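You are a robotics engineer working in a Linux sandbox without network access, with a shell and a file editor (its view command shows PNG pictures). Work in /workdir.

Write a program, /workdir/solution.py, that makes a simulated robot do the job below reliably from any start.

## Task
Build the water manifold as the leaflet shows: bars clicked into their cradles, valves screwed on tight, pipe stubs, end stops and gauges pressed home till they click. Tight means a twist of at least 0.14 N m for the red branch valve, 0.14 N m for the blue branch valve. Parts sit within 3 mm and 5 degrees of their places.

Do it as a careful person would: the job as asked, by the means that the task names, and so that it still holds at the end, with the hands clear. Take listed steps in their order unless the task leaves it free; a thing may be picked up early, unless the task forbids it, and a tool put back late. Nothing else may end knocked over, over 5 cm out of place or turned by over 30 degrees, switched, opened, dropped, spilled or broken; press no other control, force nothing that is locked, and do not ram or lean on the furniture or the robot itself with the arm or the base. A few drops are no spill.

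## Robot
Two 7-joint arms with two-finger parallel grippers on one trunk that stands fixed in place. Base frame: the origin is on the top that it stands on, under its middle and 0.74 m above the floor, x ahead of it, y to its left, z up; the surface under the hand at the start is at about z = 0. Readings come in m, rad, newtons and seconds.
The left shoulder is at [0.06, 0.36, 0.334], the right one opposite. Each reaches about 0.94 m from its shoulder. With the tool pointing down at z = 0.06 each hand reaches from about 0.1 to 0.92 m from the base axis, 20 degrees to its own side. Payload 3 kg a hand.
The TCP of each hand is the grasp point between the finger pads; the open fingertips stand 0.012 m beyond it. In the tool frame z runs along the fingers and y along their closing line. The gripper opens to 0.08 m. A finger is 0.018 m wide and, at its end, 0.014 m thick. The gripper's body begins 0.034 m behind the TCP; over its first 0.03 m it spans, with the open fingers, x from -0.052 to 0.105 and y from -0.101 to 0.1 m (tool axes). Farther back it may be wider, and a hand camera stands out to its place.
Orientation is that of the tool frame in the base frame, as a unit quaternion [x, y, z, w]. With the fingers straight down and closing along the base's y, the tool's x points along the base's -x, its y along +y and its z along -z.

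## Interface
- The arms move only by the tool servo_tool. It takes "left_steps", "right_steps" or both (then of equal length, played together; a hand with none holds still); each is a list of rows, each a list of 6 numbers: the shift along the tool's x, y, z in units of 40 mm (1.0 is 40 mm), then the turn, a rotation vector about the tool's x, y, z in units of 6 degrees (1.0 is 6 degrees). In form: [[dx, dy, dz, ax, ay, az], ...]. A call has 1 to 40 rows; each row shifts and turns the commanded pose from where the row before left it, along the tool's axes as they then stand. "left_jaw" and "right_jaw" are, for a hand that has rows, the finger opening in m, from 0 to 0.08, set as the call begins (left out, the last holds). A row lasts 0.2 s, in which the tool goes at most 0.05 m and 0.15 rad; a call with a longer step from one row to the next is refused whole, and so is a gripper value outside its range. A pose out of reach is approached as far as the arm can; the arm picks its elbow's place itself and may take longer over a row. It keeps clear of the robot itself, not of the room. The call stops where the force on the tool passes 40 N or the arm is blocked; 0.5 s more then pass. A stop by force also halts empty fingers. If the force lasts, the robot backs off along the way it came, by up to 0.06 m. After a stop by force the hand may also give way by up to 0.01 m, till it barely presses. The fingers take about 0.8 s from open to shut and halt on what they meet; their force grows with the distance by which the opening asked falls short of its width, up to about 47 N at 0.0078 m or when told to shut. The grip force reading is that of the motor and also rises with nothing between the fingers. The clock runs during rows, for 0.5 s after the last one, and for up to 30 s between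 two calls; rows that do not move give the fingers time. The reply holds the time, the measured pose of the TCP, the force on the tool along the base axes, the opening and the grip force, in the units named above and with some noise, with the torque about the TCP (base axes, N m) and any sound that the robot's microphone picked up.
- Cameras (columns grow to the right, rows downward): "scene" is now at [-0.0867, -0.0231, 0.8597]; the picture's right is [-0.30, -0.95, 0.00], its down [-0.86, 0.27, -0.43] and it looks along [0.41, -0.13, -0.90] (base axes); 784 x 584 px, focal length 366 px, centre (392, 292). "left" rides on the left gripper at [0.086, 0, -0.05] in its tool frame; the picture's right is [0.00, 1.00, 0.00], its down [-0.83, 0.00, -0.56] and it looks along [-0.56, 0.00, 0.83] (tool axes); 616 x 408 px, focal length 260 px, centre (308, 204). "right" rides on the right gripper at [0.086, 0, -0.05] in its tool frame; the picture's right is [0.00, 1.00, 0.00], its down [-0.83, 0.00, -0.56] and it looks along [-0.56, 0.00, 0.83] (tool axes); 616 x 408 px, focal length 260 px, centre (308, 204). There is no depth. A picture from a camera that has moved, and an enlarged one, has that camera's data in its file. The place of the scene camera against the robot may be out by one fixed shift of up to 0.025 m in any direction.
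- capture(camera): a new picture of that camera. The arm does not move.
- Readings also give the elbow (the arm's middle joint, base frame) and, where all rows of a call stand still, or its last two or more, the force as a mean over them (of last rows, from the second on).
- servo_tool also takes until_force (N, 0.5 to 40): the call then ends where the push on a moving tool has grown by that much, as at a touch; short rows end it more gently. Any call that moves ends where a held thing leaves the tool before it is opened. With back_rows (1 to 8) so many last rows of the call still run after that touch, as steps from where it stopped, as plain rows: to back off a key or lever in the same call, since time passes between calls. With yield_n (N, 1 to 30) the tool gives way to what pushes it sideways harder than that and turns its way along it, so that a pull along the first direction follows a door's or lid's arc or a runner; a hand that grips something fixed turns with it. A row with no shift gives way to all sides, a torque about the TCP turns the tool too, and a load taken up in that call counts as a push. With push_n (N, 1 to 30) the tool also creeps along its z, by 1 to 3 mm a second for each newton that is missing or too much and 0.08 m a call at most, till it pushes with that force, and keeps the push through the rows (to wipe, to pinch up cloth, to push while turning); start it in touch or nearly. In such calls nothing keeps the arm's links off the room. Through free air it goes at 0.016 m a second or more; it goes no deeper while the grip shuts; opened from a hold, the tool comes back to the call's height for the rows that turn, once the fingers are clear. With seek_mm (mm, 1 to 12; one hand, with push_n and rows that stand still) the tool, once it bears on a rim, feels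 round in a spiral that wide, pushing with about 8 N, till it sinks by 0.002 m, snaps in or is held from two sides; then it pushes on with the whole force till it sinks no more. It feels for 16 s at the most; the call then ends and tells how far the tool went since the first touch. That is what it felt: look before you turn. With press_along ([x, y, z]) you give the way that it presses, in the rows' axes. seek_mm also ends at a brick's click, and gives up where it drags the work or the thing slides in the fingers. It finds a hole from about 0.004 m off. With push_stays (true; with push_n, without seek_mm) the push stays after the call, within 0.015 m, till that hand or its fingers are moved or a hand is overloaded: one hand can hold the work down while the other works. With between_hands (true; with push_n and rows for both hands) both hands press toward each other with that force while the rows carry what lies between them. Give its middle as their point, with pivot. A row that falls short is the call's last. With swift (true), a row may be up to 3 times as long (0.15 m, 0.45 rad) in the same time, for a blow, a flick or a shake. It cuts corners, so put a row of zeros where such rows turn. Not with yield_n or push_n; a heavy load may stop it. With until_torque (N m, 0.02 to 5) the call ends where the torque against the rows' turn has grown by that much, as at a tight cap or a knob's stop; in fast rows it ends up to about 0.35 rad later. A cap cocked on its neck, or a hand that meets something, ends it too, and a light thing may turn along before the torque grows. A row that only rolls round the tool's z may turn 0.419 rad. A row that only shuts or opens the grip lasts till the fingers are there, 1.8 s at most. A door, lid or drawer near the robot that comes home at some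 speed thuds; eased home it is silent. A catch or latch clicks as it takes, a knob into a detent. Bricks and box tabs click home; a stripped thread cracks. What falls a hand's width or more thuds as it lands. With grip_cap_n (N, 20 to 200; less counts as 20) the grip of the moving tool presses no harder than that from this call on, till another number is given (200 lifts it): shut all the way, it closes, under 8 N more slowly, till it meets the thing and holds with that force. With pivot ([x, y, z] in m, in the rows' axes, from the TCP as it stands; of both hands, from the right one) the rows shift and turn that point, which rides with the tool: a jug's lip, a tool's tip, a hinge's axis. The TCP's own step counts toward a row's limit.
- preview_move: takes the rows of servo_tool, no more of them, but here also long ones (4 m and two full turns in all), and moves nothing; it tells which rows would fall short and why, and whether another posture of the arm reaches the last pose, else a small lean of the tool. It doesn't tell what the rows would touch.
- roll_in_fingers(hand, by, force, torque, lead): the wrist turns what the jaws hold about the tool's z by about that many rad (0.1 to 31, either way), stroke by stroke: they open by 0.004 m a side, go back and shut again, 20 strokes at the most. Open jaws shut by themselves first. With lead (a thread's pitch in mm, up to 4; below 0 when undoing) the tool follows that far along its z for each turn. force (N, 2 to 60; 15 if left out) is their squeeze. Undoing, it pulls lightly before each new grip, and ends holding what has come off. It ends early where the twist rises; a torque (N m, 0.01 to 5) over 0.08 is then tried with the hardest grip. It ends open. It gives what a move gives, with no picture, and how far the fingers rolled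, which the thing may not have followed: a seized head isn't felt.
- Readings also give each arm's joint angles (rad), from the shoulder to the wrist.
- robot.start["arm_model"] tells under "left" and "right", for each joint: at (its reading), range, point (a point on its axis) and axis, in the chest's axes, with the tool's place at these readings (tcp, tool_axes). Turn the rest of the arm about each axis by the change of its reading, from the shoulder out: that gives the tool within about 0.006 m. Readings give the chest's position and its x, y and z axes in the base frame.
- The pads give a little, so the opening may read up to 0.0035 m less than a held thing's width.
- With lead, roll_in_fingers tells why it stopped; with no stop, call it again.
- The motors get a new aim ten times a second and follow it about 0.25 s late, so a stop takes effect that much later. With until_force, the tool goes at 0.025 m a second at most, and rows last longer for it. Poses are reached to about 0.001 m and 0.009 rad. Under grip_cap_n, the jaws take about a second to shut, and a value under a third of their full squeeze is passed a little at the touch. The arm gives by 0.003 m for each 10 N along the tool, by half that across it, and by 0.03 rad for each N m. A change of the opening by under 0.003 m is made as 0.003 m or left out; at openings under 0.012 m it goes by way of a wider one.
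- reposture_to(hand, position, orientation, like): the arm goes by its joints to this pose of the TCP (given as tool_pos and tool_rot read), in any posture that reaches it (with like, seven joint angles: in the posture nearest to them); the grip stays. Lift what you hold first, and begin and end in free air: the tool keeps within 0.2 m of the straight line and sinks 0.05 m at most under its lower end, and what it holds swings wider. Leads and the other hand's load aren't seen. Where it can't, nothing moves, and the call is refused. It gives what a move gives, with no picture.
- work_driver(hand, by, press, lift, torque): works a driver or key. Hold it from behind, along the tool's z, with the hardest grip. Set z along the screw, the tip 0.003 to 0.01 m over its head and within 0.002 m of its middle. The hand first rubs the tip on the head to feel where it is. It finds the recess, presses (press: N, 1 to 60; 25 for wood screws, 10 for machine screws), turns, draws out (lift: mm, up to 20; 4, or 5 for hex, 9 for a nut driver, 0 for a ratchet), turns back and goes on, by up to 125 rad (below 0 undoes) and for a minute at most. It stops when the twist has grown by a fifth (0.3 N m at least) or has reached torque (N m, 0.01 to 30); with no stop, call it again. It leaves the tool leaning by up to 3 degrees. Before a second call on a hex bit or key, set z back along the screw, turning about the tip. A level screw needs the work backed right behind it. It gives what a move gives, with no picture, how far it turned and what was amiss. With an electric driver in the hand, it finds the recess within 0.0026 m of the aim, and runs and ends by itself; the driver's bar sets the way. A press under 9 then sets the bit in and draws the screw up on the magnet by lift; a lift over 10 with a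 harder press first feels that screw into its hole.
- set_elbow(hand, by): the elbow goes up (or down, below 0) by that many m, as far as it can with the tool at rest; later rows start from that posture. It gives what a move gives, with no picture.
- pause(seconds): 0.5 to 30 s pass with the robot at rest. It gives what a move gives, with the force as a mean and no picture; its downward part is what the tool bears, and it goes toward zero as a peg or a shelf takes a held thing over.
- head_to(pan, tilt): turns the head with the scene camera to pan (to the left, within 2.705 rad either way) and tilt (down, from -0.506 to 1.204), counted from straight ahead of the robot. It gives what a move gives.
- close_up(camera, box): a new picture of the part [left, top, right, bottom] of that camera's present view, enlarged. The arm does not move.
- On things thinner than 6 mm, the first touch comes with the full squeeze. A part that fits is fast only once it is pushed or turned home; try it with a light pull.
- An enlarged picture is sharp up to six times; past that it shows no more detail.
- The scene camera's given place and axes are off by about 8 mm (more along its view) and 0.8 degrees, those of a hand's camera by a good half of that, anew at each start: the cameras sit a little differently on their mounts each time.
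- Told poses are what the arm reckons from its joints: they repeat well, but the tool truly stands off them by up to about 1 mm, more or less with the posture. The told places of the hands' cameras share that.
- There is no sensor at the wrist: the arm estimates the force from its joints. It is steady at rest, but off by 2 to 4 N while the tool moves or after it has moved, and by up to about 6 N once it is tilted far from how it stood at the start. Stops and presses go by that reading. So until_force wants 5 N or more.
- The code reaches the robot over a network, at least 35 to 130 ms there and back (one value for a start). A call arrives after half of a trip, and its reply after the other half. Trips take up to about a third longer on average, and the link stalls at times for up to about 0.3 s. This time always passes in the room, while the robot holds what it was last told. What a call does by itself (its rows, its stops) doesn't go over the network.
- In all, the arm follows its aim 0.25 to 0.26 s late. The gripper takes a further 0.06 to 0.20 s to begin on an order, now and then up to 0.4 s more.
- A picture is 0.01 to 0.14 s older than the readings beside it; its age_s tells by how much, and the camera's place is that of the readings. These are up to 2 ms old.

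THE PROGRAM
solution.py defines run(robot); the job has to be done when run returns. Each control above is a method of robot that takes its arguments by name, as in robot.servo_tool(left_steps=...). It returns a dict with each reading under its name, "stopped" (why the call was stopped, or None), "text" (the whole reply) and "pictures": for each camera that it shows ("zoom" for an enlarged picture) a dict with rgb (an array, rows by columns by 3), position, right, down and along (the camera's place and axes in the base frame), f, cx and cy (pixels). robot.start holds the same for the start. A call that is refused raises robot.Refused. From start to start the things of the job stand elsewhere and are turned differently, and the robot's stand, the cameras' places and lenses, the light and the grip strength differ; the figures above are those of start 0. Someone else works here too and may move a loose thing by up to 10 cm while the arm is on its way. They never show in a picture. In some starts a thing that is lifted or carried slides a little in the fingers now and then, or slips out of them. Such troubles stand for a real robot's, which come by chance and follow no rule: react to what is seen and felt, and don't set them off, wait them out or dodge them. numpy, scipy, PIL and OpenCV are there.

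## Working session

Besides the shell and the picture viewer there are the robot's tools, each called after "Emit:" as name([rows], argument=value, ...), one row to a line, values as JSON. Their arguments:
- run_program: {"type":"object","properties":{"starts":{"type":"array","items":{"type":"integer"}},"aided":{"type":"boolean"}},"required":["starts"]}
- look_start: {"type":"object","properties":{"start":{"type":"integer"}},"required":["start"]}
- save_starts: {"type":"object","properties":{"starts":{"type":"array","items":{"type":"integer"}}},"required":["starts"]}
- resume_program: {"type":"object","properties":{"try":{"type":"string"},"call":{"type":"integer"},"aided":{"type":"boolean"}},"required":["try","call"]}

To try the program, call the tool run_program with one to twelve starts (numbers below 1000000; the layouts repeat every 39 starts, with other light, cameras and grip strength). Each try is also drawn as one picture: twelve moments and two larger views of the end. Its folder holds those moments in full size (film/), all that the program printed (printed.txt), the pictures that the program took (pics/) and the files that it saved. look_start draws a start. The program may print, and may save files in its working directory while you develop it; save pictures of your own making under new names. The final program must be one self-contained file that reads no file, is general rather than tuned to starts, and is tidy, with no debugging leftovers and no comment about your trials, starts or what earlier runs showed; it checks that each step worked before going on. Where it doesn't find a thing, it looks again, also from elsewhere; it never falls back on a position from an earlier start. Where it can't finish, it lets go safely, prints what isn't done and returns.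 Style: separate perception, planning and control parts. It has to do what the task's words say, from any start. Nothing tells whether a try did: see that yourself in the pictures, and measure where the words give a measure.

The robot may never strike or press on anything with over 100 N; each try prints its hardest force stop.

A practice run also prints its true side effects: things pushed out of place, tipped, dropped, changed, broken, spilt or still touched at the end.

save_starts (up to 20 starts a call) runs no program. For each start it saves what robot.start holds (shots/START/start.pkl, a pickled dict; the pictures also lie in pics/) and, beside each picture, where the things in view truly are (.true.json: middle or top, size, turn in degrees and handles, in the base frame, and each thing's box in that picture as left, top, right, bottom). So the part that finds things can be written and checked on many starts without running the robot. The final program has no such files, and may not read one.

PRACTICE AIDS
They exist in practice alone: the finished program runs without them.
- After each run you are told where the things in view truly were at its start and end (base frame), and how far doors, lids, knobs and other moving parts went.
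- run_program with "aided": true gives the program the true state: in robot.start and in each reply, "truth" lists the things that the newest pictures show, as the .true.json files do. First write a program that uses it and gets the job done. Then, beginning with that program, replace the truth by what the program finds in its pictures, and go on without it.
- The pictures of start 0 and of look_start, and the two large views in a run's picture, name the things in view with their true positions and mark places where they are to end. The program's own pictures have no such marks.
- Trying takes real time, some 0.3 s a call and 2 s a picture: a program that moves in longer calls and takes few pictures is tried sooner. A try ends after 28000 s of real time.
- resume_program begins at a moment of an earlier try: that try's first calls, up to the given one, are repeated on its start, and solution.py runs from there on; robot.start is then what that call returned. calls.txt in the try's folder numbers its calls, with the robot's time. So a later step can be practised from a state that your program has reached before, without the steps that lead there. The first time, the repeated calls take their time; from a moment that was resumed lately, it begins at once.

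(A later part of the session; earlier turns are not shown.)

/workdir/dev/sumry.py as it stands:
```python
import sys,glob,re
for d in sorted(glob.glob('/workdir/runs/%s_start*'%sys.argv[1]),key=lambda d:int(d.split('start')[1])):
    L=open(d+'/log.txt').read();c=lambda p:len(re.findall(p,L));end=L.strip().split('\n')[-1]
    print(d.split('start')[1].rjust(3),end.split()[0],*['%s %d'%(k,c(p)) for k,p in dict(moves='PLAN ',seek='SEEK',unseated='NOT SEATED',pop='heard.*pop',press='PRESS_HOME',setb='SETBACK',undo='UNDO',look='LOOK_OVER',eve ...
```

Emit:
run_program(starts=[30,32,33,36,37,38,26,31,16,3,6,21])

```text
start 30: the program ran to its end; ended at 3449 s after 2667 calls; force stops 15, the hardest at 48 N; side effects: none; picture: runs/035_start30/film.png
truly, at the start (base frame, m): hot manifold bar middle [0.122, 0.107, 0.02], turned -103.0 degrees; red branch valve middle [0.049, -0.095, 0.014], turned 10.0 degrees; long red pipe stub middle [0.276, 0.22, 0.055], turned -70.0 degrees; pressure gauge middle [0.384, -0.112, 0.02], turned -120.0 degrees; red branch valve middle [0.256, 0.013, 0.029], turned -59.0 degrees; short red pipe stub middle [0.297, 0.164, 0.04], turned -70.0 degrees; end stop middle [0.415, 0.107, 0.013], turned -109.0 degrees; red branch valve middle [0.525, 0.159, 0.014], turned -164.0 degrees; short red pipe stub middle [0.317, 0.107, 0.04], turned -70.0 degrees; end stop middle [0.536, 0.093, 0.013], turned -119.0 degrees; blue branch valve middle [0.117, -0.212, 0.014], turned 61.0 degrees; short blue pipe stub middle [0.276, -0.409, 0.04], turned -57.0 degrees; end stop middle [0.432, -0.446, 0.013], turned -80.0 degrees; blue branch valve middle [0.286, -0.685, 0.014], turned -16.0 degrees; short blue pipe stub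 middle [0.309, -0.459, 0.04], turned -57.0 degrees; end stop middle [0.34, -0.585, 0.013], turned -82.0 degrees
truly, at the end (base frame, m): hot manifold bar middle [0.218, -0.2, 0.04], turned -90.0 degrees; red branch valve middle [0.214, -0.2, 0.077], turned -100.0 degrees; long red pipe stub middle [0.218, -0.12, 0.136], turned 11.0 degrees; pressure gauge middle [0.312, -0.28, 0.186], turned -90.0 degrees; red branch valve middle [0.22, -0.277, 0.082], turned 153.0 degrees; short red pipe stub middle [0.297, 0.164, 0.04], turned -70.0 degrees; end stop middle [0.312, -0.12, 0.149], turned -9.0 degrees; red branch valve middle [0.214, -0.119, 0.077], turned -105.0 degrees; short red pipe stub middle [0.218, -0.2, 0.121], turned 171.0 degrees; end stop middle [0.536, 0.093, 0.013], turned -119.0 degrees; cold manifold bar middle [0.312, -0.2, 0.04], turned -90.0 degrees; blue branch valve middle [0.308, -0.28, 0.077], turned -94.0 degrees; short blue pipe stub middle [0.312, -0.2, 0.121], turned -14.0 degrees; end stop middle [0.312, -0.2, 0.149], turned -139.0 degrees; blue branch valve middle [0.312, -0.124, 0.078], turned 1.0 degrees; short blue pipe stub middle [0.312, -0.12, 0.122], turned 159.0 degrees
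Not done: red valve, red short stub, end stop

start 32: the program ran to its end; ended at 2509 s after 1832 calls; force stops 0; side effects: none; picture: runs/035_start32/film.png
truly, at the start (base frame, m): hot manifold bar middle [0.179, 0.053, 0.02], turned -99.0 degrees; red branch valve middle [0.424, -0.127, 0.014], turned 130.0 degrees; long red pipe stub middle [0.4, 0.155, 0.055], turned -91.0 degrees; pressure gauge middle [0.515, -0.149, 0.02], turned -24.0 degrees; red branch valve middle [0.282, 0.074, 0.029], turned -62.0 degrees; short red pipe stub middle [0.4, 0.095, 0.04], turned -91.0 degrees; end stop middle [0.479, 0.094, 0.013], turned -70.0 degrees; red branch valve middle [0.276, 0.162, 0.014], turned -72.0 degrees; short red pipe stub middle [0.399, 0.035, 0.04], turned -91.0 degrees; end stop middle [0.518, 0.03, 0.013], turned -110.0 degrees; blue branch valve middle [0.467, -0.343, 0.014], turned -22.0 degrees; short blue pipe stub middle [0.397, -0.466, 0.04], turned -84.0 degrees; end stop middle [0.497, -0.477, 0.013], turned -20.0 degrees; short blue pipe stub middle [0.404, -0.525, 0.04], turned -84.0 degrees; end stop middle [0.493, -0.543, 0.013], turned -55.0 degrees; blue branch valve middle [0.323, -0.623, 0.014], turned 96.0 degrees
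truly, at the end (base frame, m): hot manifold bar middle [0.268, -0.25, 0.04], turned 90.0 degrees; red branch valve middle [0.264, -0.17, 0.077], turned -92.0 degrees; long red pipe stub middle [0.268, -0.17, 0.136], turned -76.0 degrees; pressure gauge middle [0.362, -0.33, 0.187], turned -159.0 degrees; red branch valve middle [0.264, -0.33, 0.077], turned -90.0 degrees; short red pipe stub middle [0.268, -0.25, 0.121], turned -105.0 degrees; end stop middle [0.268, -0.25, 0.149], turned -175.0 degrees; red branch valve middle [0.264, -0.25, 0.077], turned -89.0 degrees; short red pipe stub middle [0.268, -0.33, 0.121], turned 120.0 degrees; end stop middle [0.362, -0.17, 0.149], turned -141.0 degrees; cold manifold bar middle [0.362, -0.25, 0.04], turned -90.0 degrees; blue branch valve middle [0.358, -0.33, 0.077], turned -89.0 degrees; short blue pipe stub middle [0.362, -0.25, 0.121], turned -112.0 degrees; end stop middle [0.362, -0.25, 0.149], turned 54.0 degrees; blue branch valve middle [0.358, -0.25, 0.077], turned -90.0 degrees; short blue pipe stub middle [0.362, -0.17, 0.121], turned 9.0 degrees
The manifold is built.

start 33: the program ran to its end; ended at 2987 s after 2415 calls; force stops 0; side effects: none; picture: runs/035_start33/film.png
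truly, at the start (base frame, m): hot manifold bar middle [0.198, 0.145, 0.02], turned -90.0 degrees; red branch valve middle [0.077, -0.08, 0.014], turned 97.0 degrees; long red pipe stub middle [0.28, 0.278, 0.055], turned -68.0 degrees; pressure gauge middle [0.487, -0.081, 0.02], turned 10.0 degrees; red branch valve middle [0.283, 0.085, 0.014], turned -19.0 degrees; short red pipe stub middle [0.302, 0.223, 0.04], turned -68.0 degrees; end stop middle [0.534, 0.073, 0.013], turned -51.0 degrees; red branch valve middle [0.621, 0.24, 0.014], turned 136.0 degrees; short red pipe stub middle [0.324, 0.167, 0.04], turned -68.0 degrees; end stop middle [0.513, 0.136, 0.013], turned -76.0 degrees; blue branch valve middle [0.195, -0.261, 0.014], turned -127.0 degrees; short blue pipe stub middle [0.306, -0.396, 0.04], turned -88.0 degrees; end stop middle [0.375, -0.476, 0.013], turned -97.0 degrees; short blue pipe stub middle [0.308, -0.456, 0.04], turned -88.0 degrees; end stop middle [0.441, -0.514, 0.013], turned -54.0 degrees; long blue pipe stub middle [0.309, -0.516, 0.055], turned -88.0 degrees
truly, at the end (base frame, m): hot manifold bar middle [0.268, -0.15, 0.04], turned -90.0 degrees; red branch valve middle [0.264, -0.07, 0.077], turned -90.0 degrees; long red pipe stub middle [0.268, -0.07, 0.136], turned 152.0 degrees; pressure gauge middle [0.362, -0.23, 0.186], turned 40.0 degrees; red branch valve middle [0.264, -0.23, 0.077], turned -91.0 degrees; end stop middle [0.362, -0.15, 0.149], turned -37.0 degrees; red branch valve middle [0.264, -0.15, 0.077], turned -91.0 degrees; short red pipe stub middle [0.268, -0.23, 0.121], turned -73.0 degrees; end stop middle [0.268, -0.15, 0.149], turned -126.0 degrees; cold manifold bar middle [0.362, -0.15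, 0.04], turned 90.0 degrees; blue branch valve middle [0.195, -0.261, 0.014], turned -127.0 degrees; short blue pipe stub middle [0.362, -0.15, 0.121], turned -15.0 degrees; end stop middle [0.268, -0.23, 0.149], turned -66.0 degrees; blue branch valve middle [0.358, -0.23, 0.077], turned -91.0 degrees; short blue pipe stub middle [0.308, -0.456, 0.04], turned -88.0 degrees; end stop middle [0.441, -0.514, 0.013], turned -54.0 degrees
Not done: blue valve, blue short stub, end stop

start 36: the program ran to its end; ended at 2646 s after 1943 calls; force stops 0; side effects: none; picture: runs/035_start36/film.png
truly, at the start (base frame, m): hot manifold bar middle [0.137, 0.065, 0.02], turned -67.0 degrees; red branch valve middle [0.301, -0.005, 0.014], turned 130.0 degrees; long red pipe stub middle [0.413, 0.132, 0.055], turned -89.0 degrees; pressure gauge middle [0.365, -0.081, 0.02], turned 148.0 degrees; red branch valve middle [0.256, 0.071, 0.029], turned -91.0 degrees; short red pipe stub middle [0.414, 0.072, 0.04], turned -89.0 degrees; end stop middle [0.608, 0.023, 0.013], turned -100.0 degrees; red branch valve middle [0.18, 0.231, 0.014], turned 92.0 degrees; short red pipe stub middle [0.415, 0.012, 0.04], turned -89.0 degrees; end stop middle [0.346, 0.121, 0.013], turned -77.0 degrees; cold manifold bar middle [0.122, -0.518, 0.014], turned -16.0 degrees; blue branch valve middle [0.154, -0.143, 0.014], turned -176.0 degrees; short blue pipe stub middle [0.337, -0.512, 0.04], turned -81.0 degrees; end stop middle [0.466, -0.465, 0.013], turned -99.0 degrees; short blue pipe stub middle [0.346, -0.572, 0.04], turned -81.0 degrees; end stop middle [0.552, -0.569, 0.013], turned -93.0 degrees
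truly, at the end (base frame, m): hot manifold bar middle [0.268, -0.25, 0.04], turned -90.0 degrees; red branch valve middle [0.264, -0.25, 0.077], turned -91.0 degrees; long red pipe stub middle [0.268, -0.17, 0.136], turned -122.0 degrees; pressure gauge middle [0.362, -0.33, 0.187], turned 117.0 degrees; red branch valve middle [0.264, -0.329, 0.077], turned -99.0 degrees; short red pipe stub middle [0.268, -0.25, 0.121], turned -105.0 degrees; end stop middle [0.268, -0.25, 0.149], turned 155.0 degrees; red branch valve middle [0.264, -0.17, 0.077], turned -92.0 degrees; short red pipe stub middle [0.268, -0.33, 0.121], turned 136.0 degrees; end stop middle [0.362, -0.17, 0.149], turned -122.0 degrees; cold manifold bar middle [0.362, -0.25, 0.04], turned -90.0 degrees; blue branch valve middle [0.358, -0.25, 0.077], turned -89.0 degrees; short blue pipe stub middle [0.362, -0.25, 0.121], turned -62.0 degrees; end stop middle [0.362, -0.25, 0.149], turned -158.0 degrees; blue branch valve middle [0.358, -0.33, 0.077], turned -93.0 degrees; short blue pipe stub middle [0.362, -0.17, 0.121], turned 3.0 degrees
The manifold is built.

start 37: the program ran to its end; ended at 2668 s after 1924 calls; force stops 2, the hardest at 52 N; side effects: none; picture: runs/035_start37/film.png
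truly, at the start (base frame, m): hot manifold bar middle [0.131, 0.068, 0.02], turned -99.0 degrees; red branch valve middle [0.174, -0.118, 0.014], turned 123.0 degrees; long red pipe stub middle [0.395, 0.084, 0.055], turned -83.0 degrees; pressure gauge middle [0.486, -0.112, 0.02], turned -138.0 degrees; red branch valve middle [0.279, 0.076, 0.029], turned -107.0 degrees; short red pipe stub middle [0.403, 0.024, 0.04], turned -83.0 degrees; end stop middle [0.545, 0.045, 0.013], turned -61.0 degrees; red branch valve middle [0.279, 0.215, 0.014], turned 134.0 degrees; short red pipe stub middle [0.41, -0.035, 0.04], turned -83.0 degrees; end stop middle [0.584, 0.118, 0.013], turned -117.0 degrees; blue branch valve middle [0.496, -0.298, 0.014], turned -71.0 degrees; short blue pipe stub middle [0.419, -0.49, 0.04], turned -104.0 degrees; end stop middle [0.528, -0.378, 0.013], turned -73.0 degrees; short blue pipe stub middle [0.405, -0.549, 0.04], turned -104.0 degrees; end stop middle [0.518, -0.498, 0.013], turned -71.0 degrees; blue branch valve middle [0.298, -0.54, 0.014], turned 92.0 degrees
truly, at the end (base frame, m): hot manifold bar middle [0.268, -0.25, 0.04], turned 90.0 degrees; red branch valve middle [0.264, -0.25, 0.077], turned -93.0 degrees; long red pipe stub middle [0.268, -0.17, 0.136], turned -103.0 degrees; pressure gauge middle [0.362, -0.33, 0.187], turned -152.0 degrees; red branch valve middle [0.264, -0.33, 0.077], turned -88.0 degrees; short red pipe stub middle [0.268, -0.25, 0.121], turned -87.0 degrees; end stop middle [0.362, -0.17, 0.149], turned -90.0 degrees; red branch valve middle [0.264, -0.17, 0.077], turned -91.0 degrees; short red pipe stub middle [0.268, -0.33, 0.121], turned 170.0 degrees; end stop middle [0.268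, -0.25, 0.149], turned 124.0 degrees; cold manifold bar middle [0.362, -0.25, 0.04], turned -90.0 degrees; blue branch valve middle [0.358, -0.33, 0.077], turned -91.0 degrees; short blue pipe stub middle [0.362, -0.25, 0.122], turned -75.0 degrees; end stop middle [0.362, -0.25, 0.149], turned -73.0 degrees; blue branch valve middle [0.358, -0.17, 0.077], turned -90.0 degrees; short blue pipe stub middle [0.362, -0.17, 0.121], turned 43.0 degrees
The manifold is built.

start 38: the program ran to its end; ended at 4107 s after 3133 calls; force stops 1, the hardest at 40 N; side effects: none; picture: runs/035_start38/film.png
truly, at the start (base frame, m): hot manifold bar middle [0.177, 0.186, 0.02], turned -105.0 degrees; red branch valve middle [0.196, -0.069, 0.014], turned 110.0 degrees; long red pipe stub middle [0.387, 0.189, 0.055], turned -90.0 degrees; pressure gauge middle [0.473, 0.083, 0.02], turned -46.0 degrees; red branch valve middle [0.298, 0.152, 0.014], turned -150.0 degrees; short red pipe stub middle [0.388, 0.129, 0.04], turned -90.0 degrees; end stop middle [0.444, 0.183, 0.013], turned -117.0 degrees; red branch valve middle [0.319, 0.326, 0.014], turned 5.0 degrees; short red pipe stub middle [0.388, 0.069, 0.04], turned -90.0 degrees; end stop middle [0.388, 0.252, 0.013], turned -109.0 degrees; cold manifold bar middle [0.187, -0.551, 0.014], turned 59.0 degrees; blue branch valve middle [0.464, -0.283, 0.014], turned 142.0 degrees; short blue pipe stub middle [0.322, -0.363, 0.04], turned -69.0 degrees; end stop middle [0.47, -0.371, 0.013], turned -71.0 degrees; blue branch valve middle [0.33, -0.613, 0.014], turned -82.0 degrees; short blue pipe stub middle [0.343, -0.419, 0.04], turned -69.0 degrees
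truly, at the end (base frame, m): hot manifold bar middle [0.268, -0.15, 0.04], turned 90.0 degrees; red branch valve middle [0.264, -0.23, 0.077], turned -88.0 degrees; long red pipe stub middle [0.268, -0.07, 0.136], turned -105.0 degrees; pressure gauge middle [0.268, -0.07, 0.186], turned -16.0 degrees; red branch valve middle [0.264, -0.15, 0.077], turned -92.0 degrees; short red pipe stub middle [0.268, -0.15, 0.121], turned -89.0 degrees; end stop middle [0.444, 0.183, 0.013], turned -117.0 degrees; red branch valve middle [0.264, -0.07, 0.077], turned -90.0 degrees; short red pipe stub middle [0.268, -0.23, 0.121], turned -135.0 degrees; end stop middle [0.388, 0.252, 0.013], turned -109.0 degrees; cold manifold bar middle [0.351, -0.187, 0.043], turned -89.0 degrees; blue branch valve middle [0.314, -0.188, 0.044], turned -90.0 degrees; short blue pipe stub middle [0.322, -0.363, 0.04], turned -75.0 degrees; end stop middle [0.268, -0.23, 0.149], turned -101.0 degrees; blue branch valve middle [0.314, -0.267, 0.054], turned -89.0 degrees; short blue pipe stub middle [0.343, -0.419, 0.04], turned -69.0 degrees
Not done: blue bar, blue valve, blue valve, blue valve, blue short stub, blue short stub, blue long stub, end stop, end stop, gauge

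start 26: the program ran to its end; ended at 3044 s after 2354 calls; force stops 8, the hardest at 49 N; side effects: none; picture: runs/035_start26/film.png
truly, at the start (base frame, m): hot manifold bar middle [0.085, 0.047, 0.02], turned -86.0 degrees; red branch valve middle [0.306, -0.027, 0.014], turned -14.0 degrees; long red pipe stub middle [0.301, 0.202, 0.055], turned -115.0 degrees; pressure gauge middle [0.407, -0.086, 0.02], turned 1.0 degrees; red branch valve middle [0.208, -0.014, 0.029], turned -80.0 degrees; short red pipe stub middle [0.275, 0.148, 0.04], turned -115.0 degrees; end stop middle [0.366, 0.043, 0.013], turned -107.0 degrees; red branch valve middle [0.537, 0.151, 0.014], turned 40.0 degrees; short red pipe stub middle [0.25, 0.094, 0.04], turned -115.0 degrees; end stop middle [0.453, 0.103, 0.013], turned -129.0 degrees; blue branch valve middle [0.418, -0.221, 0.014], turned -67.0 degrees; short blue pipe stub middle [0.331, -0.467, 0.04], turned -101.0 degrees; end stop middle [0.32, -0.394, 0.013], turned -118.0 degrees; blue branch valve middle [0.345, -0.668, 0.014], turned -169.0 degrees; short blue pipe stub middle [0.32, -0.525, 0.04], turned -101.0 degrees; end stop middle [0.426, -0.421, 0.013], turned -63.0 degrees
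truly, at the end (base frame, m): hot manifold bar middle [0.218, -0.199, 0.04], turned -90.0 degrees; red branch valve middle [0.214, -0.119, 0.077], turned -91.0 degrees; long red pipe stub middle [0.218, -0.119, 0.136], turned -118.0 degrees; pressure gauge middle [0.312, -0.28, 0.186], turned 166.0 degrees; red branch valve middle [0.22, -0.276, 0.082], turned 147.0 degrees; short red pipe stub middle [0.275, 0.148, 0.04], turned -115.0 degrees; end stop middle [0.312, -0.12, 0.149], turned -152.0 degrees; red branch valve middle [0.214, -0.199, 0.077], turned -99.0 degrees; end stop middle [0.453, 0.103, 0.013], turned -129.0 degrees; cold manifold bar middle [0.312, -0.2, 0.04], turned -90.0 degrees; blue branch valve middle [0.308, -0.28, 0.077], turned -90.0 degrees; short blue pipe stub middle [0.312, -0.2, 0.121], turned -57.0 degrees; end stop middle [0.312, -0.2, 0.149], turned 48.0 degrees; blue branch valve middle [0.308, -0.12, 0.077], turned -91.0 degrees; short blue pipe stub middle [0.312, -0.12, 0.121], turned -169.0 degrees; end stop middle [0.218, -0.199, 0.149], turned 147.0 degrees
Not done: red valve, red short stub, end stop

start 31: the program ran to its end; ended at 4023 s after 2990 calls; force stops 7, the hardest at 47 N; side effects: none; picture: runs/035_start31/film.png
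truly, at the start (base frame, m): hot manifold bar middle [0.093, 0.031, 0.02], turned -96.0 degrees; red branch valve middle [0.207, 0.007, 0.014], turned -19.0 degrees; long red pipe stub middle [0.343, 0.162, 0.055], turned -79.0 degrees; pressure gauge middle [0.409, -0.175, 0.02], turned 122.0 degrees; red branch valve middle [0.252, 0.084, 0.029], turned -100.0 degrees; short red pipe stub middle [0.355, 0.103, 0.04], turned -79.0 degrees; end stop middle [0.553, -0.005, 0.013], turned -98.0 degrees; red branch valve middle [0.344, 0.257, 0.014], turned -14.0 degrees; short red pipe stub middle [0.366, 0.044, 0.04], turned -79.0 degrees; end stop middle [0.484, 0.083, 0.013], turned -120.0 degrees; blue branch valve middle [0.405, -0.352, 0.014], turned 73.0 degrees; short blue pipe stub middle [0.337, -0.452, 0.04], turned -90.0 degrees; end stop middle [0.42, -0.428, 0.013], turned -117.0 degrees; blue branch valve middle [0.391, -0.652, 0.014], turned -98.0 degrees; short blue pipe stub middle [0.337, -0.512, 0.04], turned -90.0 degrees; end stop middle [0.402, -0.563, 0.013], turned -123.0 degrees
truly, at the end (base frame, m): hot manifold bar middle [0.218, -0.2, 0.04], turned -90.0 degrees; red branch valve middle [0.214, -0.2, 0.077], turned -93.0 degrees; long red pipe stub middle [0.343, 0.162, 0.055], turned -79.0 degrees; pressure gauge middle [0.312, -0.28, 0.186], turned 169.0 degrees; red branch valve middle [0.219, -0.276, 0.082], turned 158.0 degrees; short red pipe stub middle [0.355, 0.103, 0.04], turned -79.0 degrees; end stop middle [0.218, -0.2, 0.149], turned -143.0 degrees; red branch valve middle [0.265, -0.27, 0.026], turned 22.0 degrees; short red pipe stub middle [0.218, -0.2, 0.121], turned -122.0 degrees; end stop middle [0.312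, -0.12, 0.149], turned -165.0 degrees; cold manifold bar middle [0.312, -0.2, 0.04], turned 90.0 degrees; blue branch valve middle [0.308, -0.12, 0.077], turned -91.0 degrees; short blue pipe stub middle [0.312, -0.2, 0.121], turned -29.0 degrees; end stop middle [0.312, -0.2, 0.149], turned -73.0 degrees; blue branch valve middle [0.308, -0.28, 0.077], turned -91.0 degrees; short blue pipe stub middle [0.312, -0.12, 0.121], turned 0.0 degrees
Not done: red valve, red valve, red short stub, red long stub, end stop, gauge

start 16: the program ran to its end; ended at 4260 s after 3044 calls; force stops 28, the hardest at 51 N; side effects: none; picture: runs/035_start16/film.png
truly, at the start (base frame, m): hot manifold bar middle [0.15, 0.078, 0.02], turned -94.0 degrees; red branch valve middle [0.039, -0.149, 0.014], turned 104.0 degrees; long red pipe stub middle [0.335, 0.124, 0.055], turned -88.0 degrees; pressure gauge middle [0.439, 0.032, 0.02], turned 17.0 degrees; red branch valve middle [0.272, 0.064, 0.029], turned -73.0 degrees; short red pipe stub middle [0.338, 0.064, 0.04], turned -88.0 degrees; end stop middle [0.523, 0.081, 0.013], turned -93.0 degrees; red branch valve middle [0.231, 0.272, 0.014], turned 38.0 degrees; short red pipe stub middle [0.34, 0.004, 0.04], turned -88.0 degrees; end stop middle [0.466, 0.107, 0.013], turned -60.0 degrees; cold manifold bar middle [0.057, -0.528, 0.014], turned -139.0 degrees; blue branch valve middle [0.106, -0.21, 0.014], turned -88.0 degrees; short blue pipe stub middle [0.26, -0.414, 0.04], turned -93.0 degrees; end stop middle [0.396, -0.344, 0.013], turned -97.0 degrees; blue branch valve middle [0.307, -0.669, 0.014], turned 126.0 degrees; short blue pipe stub middle [0.256, -0.474, 0.04],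 turned -93.0 degrees
truly, at the end (base frame, m): hot manifold bar middle [0.218, -0.2, 0.04], turned -90.0 degrees; red branch valve middle [0.214, -0.12, 0.077], turned -90.0 degrees; long red pipe stub middle [0.218, -0.12, 0.136], turned -59.0 degrees; pressure gauge middle [0.312, -0.279, 0.186], turned -73.0 degrees; red branch valve middle [0.214, -0.2, 0.077], turned -92.0 degrees; short red pipe stub middle [0.338, 0.064, 0.04], turned -88.0 degrees; end stop middle [0.523, 0.081, 0.013], turned -93.0 degrees; red branch valve middle [0.219, -0.277, 0.082], turned 161.0 degrees; short red pipe stub middle [0.218, -0.2, 0.121], turned -151.0 degrees; end stop middle [0.312, -0.119, 0.149], turned -76.0 degrees; cold manifold bar middle [0.312, -0.199, 0.04], turned -90.0 degrees; blue branch valve middle [0.308, -0.199, 0.077], turned -90.0 degrees; short blue pipe stub middle [0.312, -0.199, 0.121], turned -12.0 degrees; end stop middle [0.312, -0.199, 0.149], turned -112.0 degrees; blue branch valve middle [0.308, -0.119, 0.077], turned -91.0 degrees; short blue pipe stub middle [0.312, -0.119, 0.121], turned -148.0 degrees
Not done: red valve, red short stub, end stop

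start 3: the program ran to its end; ended at 2645 s after 1939 calls; force stops 0; side effects: none; picture: runs/035_start3/film.png
truly, at the start (base frame, m): hot manifold bar middle [0.238, 0.089, 0.02], turned -93.0 degrees; red branch valve middle [0.071, -0.112, 0.014], turned -44.0 degrees; long red pipe stub middle [0.396, 0.157, 0.055], turned -87.0 degrees; pressure gauge middle [0.295, -0.083, 0.02], turned -146.0 degrees; red branch valve middle [0.321, 0.014, 0.014], turned 107.0 degrees; short red pipe stub middle [0.399, 0.098, 0.04], turned -87.0 degrees; end stop middle [0.549, 0.063, 0.013], turned -84.0 degrees; red branch valve middle [0.411, 0.242, 0.014], turned 167.0 degrees; short red pipe stub middle [0.402, 0.038, 0.04], turned -87.0 degrees; end stop middle [0.477, 0.087, 0.013], turned -94.0 degrees; cold manifold bar middle [0.138, -0.609, 0.014], turned 131.0 degrees; blue branch valve middle [0.375, -0.423, 0.014], turned -8.0 degrees; short blue pipe stub middle [0.393, -0.547, 0.04], turned -96.0 degrees; end stop middle [0.48, -0.503, 0.013], turned -59.0 degrees; blue branch valve middle [0.624, -0.517, 0.014], turned 65.0 degrees; short blue pipe stub middle [0.387, -0.607, 0.04], turned -96.0 degrees
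truly, at the end (base frame, m): hot manifold bar middle [0.268, -0.25, 0.04], turned -90.0 degrees; red branch valve middle [0.264, -0.33, 0.077], turned -90.0 degrees; long red pipe stub middle [0.268, -0.17, 0.136], turned -118.0 degrees; pressure gauge middle [0.362, -0.33, 0.187], turned -131.0 degrees; red branch valve middle [0.264, -0.17, 0.077], turned -88.0 degrees; end stop middle [0.268, -0.25, 0.149], turned -39.0 degrees; red branch valve middle [0.264, -0.25, 0.077], turned -91.0 degrees; short red pipe stub middle [0.268, -0.33, 0.121], turned 168.0 degrees; end stop middle [0.362, -0.17, 0.149], turned -94.0 degrees; cold manifold bar middle [0.362, -0.25, 0.04], turned -90.0 degrees; blue branch valve middle [0.358, -0.249, 0.077], turned -103.0 degrees; short blue pipe stub middle [0.362, -0.25, 0.121], turned -108.0 degrees; end stop middle [0.362, -0.25, 0.149], turned -14.0 degrees; blue branch valve middle [0.358, -0.17, 0.077], turned -92.0 degrees; short blue pipe stub middle [0.362, -0.17, 0.121], turned 3.0 degrees; end stop middle [0.268, -0.33, 0.149], turned 159.0 degrees
The manifold is built.

start 6: the program ran to its end; ended at 4561 s after 3215 calls; force stops 7, the hardest at 40 N; side effects: none; picture: runs/035_start6/film.png
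truly, at the start (base frame, m): hot manifold bar middle [0.117, 0.06, 0.02], turned -77.0 degrees; red branch valve middle [0.471, 0.108, 0.014], turned -38.0 degrees; long red pipe stub middle [0.38, 0.276, 0.055], turned -91.0 degrees; pressure gauge middle [0.321, 0.02, 0.02], turned -147.0 degrees; red branch valve middle [0.271, 0.1, 0.029], turned -57.0 degrees; short red pipe stub middle [0.379, 0.216, 0.04], turned -91.0 degrees; end stop middle [0.478, 0.048, 0.013], turned -93.0 degrees; red branch valve middle [0.277, 0.275, 0.014], turned 106.0 degrees; short red pipe stub middle [0.378, 0.156, 0.04], turned -91.0 degrees; end stop middle [0.479, 0.214, 0.013], turned -55.0 degrees; blue branch valve middle [0.301, -0.327, 0.014], turned 44.0 degrees; short blue pipe stub middle [0.406, -0.373, 0.04], turned -90.0 degrees; end stop middle [0.485, -0.31, 0.013], turned -68.0 degrees; blue branch valve middle [0.633, -0.516, 0.014], turned 87.0 degrees; short blue pipe stub middle [0.406, -0.433, 0.04], turned -90.0 degrees; end stop middle [0.548, -0.412, 0.013], turned -102.0 degrees
truly, at the end (base frame, m): hot manifold bar middle [0.268, -0.15, 0.04], turned -90.0 degrees; red branch valve middle [0.264, -0.15, 0.077], turned -87.0 degrees; long red pipe stub middle [0.268, -0.07, 0.136], turned -106.0 degrees; pressure gauge middle [0.362, -0.23, 0.186], turned -134.0 degrees; red branch valve middle [0.264, -0.23, 0.077], turned -91.0 degrees; short red pipe stub middle [0.268, -0.15, 0.121], turned -134.0 degrees; end stop middle [0.362, -0.15, 0.149], turned -123.0 degrees; red branch valve middle [0.264, -0.07, 0.077], turned -90.0 degrees; short red pipe stub middle [0.268, -0.23, 0.121], turned -150.0 degrees; end stop middle [0.362, -0.07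, 0.149], turned -100.0 degrees; cold manifold bar middle [0.362, -0.15, 0.04], turned 90.0 degrees; blue branch valve middle [0.358, -0.07, 0.077], turned -89.0 degrees; short blue pipe stub middle [0.362, -0.15, 0.121], turned -61.0 degrees; end stop middle [0.318, -0.724, 0.012], turned 93.0 degrees; blue branch valve middle [0.358, -0.15, 0.077], turned -90.0 degrees; short blue pipe stub middle [0.362, -0.07, 0.121], turned -15.0 degrees
Not done: end stop

start 21: the program ran to its end; ended at 2542 s after 1819 calls; force stops 0; side effects: none; picture: runs/035_start21/film.png
truly, at the start (base frame, m): hot manifold bar middle [0.173, 0.589, 0.02], turned -59.0 degrees; red branch valve middle [0.46, 0.261, 0.014], turned -57.0 degrees; long red pipe stub middle [0.41, 0.627, 0.055], turned -108.0 degrees; pressure gauge middle [0.474, 0.428, 0.02], turned 37.0 degrees; red branch valve middle [0.297, 0.551, 0.029], turned -122.0 degrees; short red pipe stub middle [0.391, 0.57, 0.04], turned -108.0 degrees; end stop middle [0.473, 0.525, 0.013], turned -81.0 degrees; red branch valve middle [0.341, 0.727, 0.014], turned 38.0 degrees; short red pipe stub middle [0.372, 0.513, 0.04], turned -108.0 degrees; end stop middle [0.503, 0.62, 0.013], turned -169.0 degrees; cold manifold bar middle [0.232, -0.058, 0.02], turned -98.0 degrees; blue branch valve middle [0.142, 0.167, 0.014], turned -104.0 degrees; short blue pipe stub middle [0.413, 0.048, 0.04], turned -90.0 degrees; end stop middle [0.494, 0.147, 0.013], turned -90.0 degrees; blue branch valve middle [0.526, -0.189, 0.014], turned -161.0 degrees; short blue pipe stub middle [0.413, -0.012, 0.04], turned -90.0 degrees
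truly, at the end (base frame, m): hot manifold bar middle [0.268, 0.25, 0.04], turned -90.0 degrees; red branch valve middle [0.264, 0.25, 0.077], turned -88.0 degrees; long red pipe stub middle [0.268, 0.33, 0.136], turned -137.0 degrees; pressure gauge middle [0.362, 0.17, 0.186], turned -38.0 degrees; red branch valve middle [0.264, 0.17, 0.077], turned -92.0 degrees; short red pipe stub middle [0.268, 0.25, 0.121], turned 88.0 degrees; end stop middle [0.362, 0.33, 0.149], turned -50.0 degrees; red branch valve middle [0.264, 0.331, 0.077], turned -104.0 degrees; short red pipe stub middle [0.268, 0.17, 0.121], turned 164.0 degrees; end stop middle [0.268, 0.25, 0.149], turned 116.0 degrees; cold manifold bar middle [0.362, 0.25, 0.04], turned 90.0 degrees; blue branch valve middle [0.358, 0.17, 0.077], turned -89.0 degrees; short blue pipe stub middle [0.362, 0.25, 0.121], turned -75.0 degrees; end stop middle [0.362, 0.25, 0.149], turned -30.0 degrees; blue branch valve middle [0.358, 0.25, 0.077], turned -89.0 degrees; short blue pipe stub middle [0.362, 0.33, 0.121], turned -60.0 degrees
The manifold is built.
```

```bash
cd /workdir; python3 dev/sumry.py 035; for d in runs/035_start*; do echo -n "${d#runs/035_} "; awk '/SCREW/{printf " | "} / valve [-0-9.]+ \[/{gsub(/\]/,"");printf "%s ",$NF} /screwed/{printf "(%s) ",$5}' $d/log.txt; echo; done
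```

```text
  3 2645.4 moves 30 seek 2 press 1 refused 4 | 0 undone  real 3368 cpu 242
  6 4561.4 moves 102 seek 28 unseated 28 press 1 setb 14 look 14 every 1 refused 5 stop40 7 | 1 undone  real 5885 cpu 453
 16 4259.5 moves 54 seek 8 unseated 7 pop 3 press 9 setb 16 undo 1 look 14 every 6 refused 7 stop40 7 | 3 undone  real 5363 cpu 548
 21 2542.0 moves 28 seek 3 pop 1 press 2 setb 2 look 2 refused 1 | 0 undone  real 3409 cpu 212
 26 3043.9 moves 41 seek 4 unseated 1 pop 2 press 2 setb 10 undo 2 look 8 every 6 refused 4 stop40 4 | 3 undone  real 3970 cpu 402
 30 3449.2 moves 40 seek 10 unseated 2 pop 2 press 9 setb 13 undo 2 look 10 every 6 refused 6 stop40 5 | 3 undone  real 4476 cpu 375
 31 4023.1 moves 55 seek 7 unseated 9 pop 2 press 4 setb 9 undo 2 look 7 every 18 refused 3 | 6 undone  real 5343 cpu 750
 32 2509.0 moves 28 seek 3 press 1 refused 4 | 0 undone  real 3281 cpu 223
 33 2986.5 moves 43 seek 2 press 2 setb 1 look 1 every 12 refused 2 | 3 undone  real 3962 cpu 505
 36 2646.5 moves 29 seek 4 press 1 refused 4 | 0 undone  real 3385 cpu 237
 37 2668.3 moves 25 seek 4 pop 2 press 4 refused 5 stop40 1 | 0 undone  real 3393 cpu 226
 38 4106.5 moves 62 seek 5 pop 3 press 3 setb 17 undo 4 look 19 every 15 refused 1 stop40 1 | 10 undone  real 5139 cpu 830
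start16  | 1.1 0.8 (3.0)  | 1.7 1.9 (3.17)  | 0.1 -0.2 (3.0)  | -2.4 -2.3 (3.0)  | -0.0 -0.2 (3.11) 
start21  | 1.9 1.8 (3.06)  | 1.5 1.2 (3.17)  | -0.4 1.2 (3.06)  | -2.8 -2.3 (3.17)  | 1.3 1.4 (3.06)  | -0.2 -15.6 (3.22) 
start26  | 0.0 0.2 (3.0)  | 10.0 -1.0 -0.5 (3.11)  | -0.5 -0.7 (3.17)  | 6.4 -0.8 -8.7 (3.17)  | -2.5 -1.1 (3.0) 
start3  | 0.7 1.2 (3.17)  | 4.2 0.2 -13.4 (3.06)  | -1.6 -1.4 (3.06)  | -0.4 -0.4 (3.22)  | -0.9 -1.3 (3.0)  | 2.1 2.4 (3.17) 
start30  | 9.4 -0.6 -3.0 (3.17)  | 2.3 2.8 (3.17)  | 13.3 -0.5 -8.1 (3.06)  | 5.8 -0.2 -9.3 (3.17)  | -8.5 -0.6 -14.2 (3.06) 
start31  | -0.2 -0.7 (3.17)  | -0.0 0.5 (3.17)  | -0.5 0.5 (3.0)  | -2.7 -3.3 (3.17) 
start32  | 1.3 2.2 (3.17)  | 1.2 1.5 (3.0)  | 2.9 2.2 (3.11)  | 0.1 -0.3 (3.11)  | 1.1 0.6 (3.06)  | -1.6 -1.5 (3.11) 
start33  | -1.4 0.0 (3.11)  | -1.6 -2.1 (3.0)  | -1.2 -0.7 (3.0)  | -0.6 -0.6 (3.11)  | 0.5 0.1 (3.11) 
start36  | 6.0 0.1 -2.6 (3.0)  | 2.4 1.8 (3.0)  | 1.2 1.9 (3.11)  | -3.2 7.2 -1.0 -7.6 (3.11)  | -1.9 -1.4 (3.17)  | -7.5 -1.1 -2.2 (3.17) 
start37  | -4.5 0.5 -0.3 (3.06)  | -0.6 0.0 (3.11)  | 1.4 0.9 (3.0)  | 1.6 2.0 (3.11)  | 6.6 -0.2 -2.3 (3.06)  | -0.9 0.2 (3.11) 
start38  | 2.6 1.7 (3.0)  | -0.3 -0.0 (3.0)  | 3.9 -5.1 -28.6 21.3 20.9 (3.11)  | 2.5 2.6 (3.17)  | 5.5 0.6 -1.6 (3.17)  | -0.3 -0.3 (3.0) 
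start6  | 2.6 2.8 (3.17)  | 0.6 0.8 (3.17)  | 11.4 0.5 1.3 (3.0)  | 0.2 -1.6 (3.0)  | 2.3 2.8 (3.17)  | -0.1 0.0 (3.17) 
```

```bash
cd /workdir; grep -n -A22 "SCREW red valve \[21[0-9.]*, -2[78]" runs/035_start26/log.txt | cut -c1-200 | head -70
```

```text
(no output)
```

```bash
cd /workdir; cat > dev/lg.py <<'EOF'
import sys,re
# python3 dev/lg.py RUN START from to [width]: compact log by call numbers
a,b=int(sys.argv[3]),int(sys.argv[4]);w=int(sys.argv[5]) if len(sys.argv)>5 else 170
for l in open('/workdir/runs/%s_start%s/log.txt'%(sys.argv[1],sys.argv[2])):
    m=re.match(r'\s*[\d.]+ #(\d+) (.*)',l)
    if m and a<=int(m[1])<=b:
        s=re.sub(r'np.float64\(([^)]*)\)',r'\1',m[2]);s=re.sub(r'(\d\d)\.\d\b',r'\1',s).replace(', ',' ').replace(' heard None','').replace('(right hand)','R').replace('(left hand)','L').replace('(the readings are from after the stop)','')
        print(m[1],re.sub(r' +',' ',s)[:w])
EOF
grep -n "PLAN red valve\|SETBACK\|UNDO\|turning" runs/035_start26/log.txt | cut -c1-170 | head -50
```

```text
50: 434.4 #309   turning ('left', [-210.0, 95.0], np.float64(2.5))
74: 680.9 #493   turning ('left', [-220.0, 90.0], np.float64(2.4))
96: 942.1 #690   turning ('right', [-240.0, 65.0], np.float64(2.2))
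101:1059.9 #789 PLAN red valve 3s left mount red valve [208.3, -12.8, 29.1] w 24.5 lean [15.0, 15.0] to [218.5, -279.3, 105.0] cost 6.1
114:1148.7 #849   turning None
115:1148.7 #849 SETBACK left no hand has room to turn the red valve w 0.0378
116:1150.4 #850   turning None
117:1150.4 #850 SETBACK left no hand has room to turn the red valve w 0.0378
118:1152.1 #851   turning None
119:1152.1 #851 SETBACK left no hand has room to turn the red valve w 0.0378
120:1154.1 #852 UNDO red valve [214.5, -279.3, 77.1]
121:1154.1 #852 PLAN red valve 1s left mount red valve [214.5, -279.3, 77.1] w 24.5 lean [15.0, 15.0] to [218.5, -279.3, 105.0] cost 5.9
127:1182.4 #882 PLAN red valve 4s left carry red valve [537.5, 151.9, 14.0] w 24.5 lean [44.0, 46.0] to [517.2, 335.1, 60.7] cost 4.9
131:1223.1 #905 PLAN red valve 1s left mount red valve [516.9, 330.3, 29.1] w 24.5 lean [15.0, 15.0] to [218.5, -279.3, 105.0] cost 6.2
135:1249.8 #921 SETBACK left the left arm was stopped: stopped (left hand): the force on the tool passed its limit at 40 N (the readings are from after the stop); the com
141:1281.6 #954 PLAN red valve 1s left mount red valve [517.3, 330.3, 29.1] w 24.5 lean [15.0, 15.0] to [218.5, -279.3, 105.0] cost 8.6
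145:1306.7 #968 SETBACK left the left arm was stopped: stopped (left hand): the force on the tool passed its limit at 40 N (the readings are from after the stop); the com
150:1340.2 #1003 PLAN red valve 1s left mount red valve [517.8, 330.9, 29.1] w 24.5 lean [15.0, 15.0] to [218.5, -279.3, 105.0] cost 7.2
178:1428.3 #1051   turning None
179:1428.3 #1051 SETBACK left no hand has room to turn the red valve w 0.0378
182:1452.5 #1077   turning None
183:1452.5 #1077 SETBACK right no hand has room to turn the red valve w 0.08
184:1452.5 #1077   turning None
185:1452.5 #1077 SETBACK right no hand has room to turn the red valve w 0.08
186:1452.5 #1077 UNDO red valve [214.5, -279.3, 77.1]
187:1452.5 #1077 PLAN red valve 1s left mount red valve [214.5, -279.3, 77.1] w 24.5 lean [15.0, 15.0] to [218.4, -199.3, 105.0] cost 8.3
193:1500.5 #1112 PLAN red valve 1s left mount red valve [260.5, -308.9, 41.8] w 24.5 lean [0.0, 0.2] to [218.4, -199.3, 105.0] cost 4.1
198:1527.5 #1126 SETBACK left something is in the way to the red valve w 0.0378
202:1575.4 #1147 PLAN red valve 1s left mount red valve [260.1, -308.4, 41.8] w 24.5 lean [0.0, 0.6] to [218.4, -199.3, 105.0] cost 5.6
207:1593.7 #1157 SETBACK left something is in the way to the red valve w 0.0371
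211:1619.5 #1183 PLAN red valve 3s left mount red valve [260.6, -309.0, 41.8] w 24.5 lean [0.0, 0.2] to [218.4, -199.3, 105.0] cost 5.0
222:1681.0 #1222   turning ('left', [-210.0, 95.0], np.float64(2.1))
228:1827.3 #1344 PLAN red valve 8s left carry red valve [306.7, -26.2, 14.0] w 58.2 lean [0.0, 0.0] to [516.6, 330.0, 14.2] cost 8.8
232:1866.7 #1367 PLAN red valve 6s left carry red valve [516.8, 329.2, 14.0] w 24.5 lean [39.0, 51.0] to [517.3, 335.1, 60.4] cost 9.0
236:1911.3 #1396 PLAN red valve 1s left mount red valve [517.1, 330.0, 29.1] w 24.5 lean [0.0, 0.0] to [218.3, -119.3, 105.0] cost 2.2
246:1953.3 #1427   turning ('left', [-210.0, 95.0], np.float64(2.3))
366:2695.5 #1985 PLAN red valve 0s NONE
369:2744.9 #2049 PLAN red valve 0s NONE
372:2802.2 #2110 PLAN red valve 0s NONE
375:2859.6 #2169 PLAN red valve 0s NONE
376:2859.6 #2169 PLAN red valve 0s NONE
379:2913.3 #2229 PLAN red valve 0s NONE
382:2970.2 #2290 PLAN red valve 3s NONE
385:3029.8 #2349 PLAN red valve 3s NONE
```

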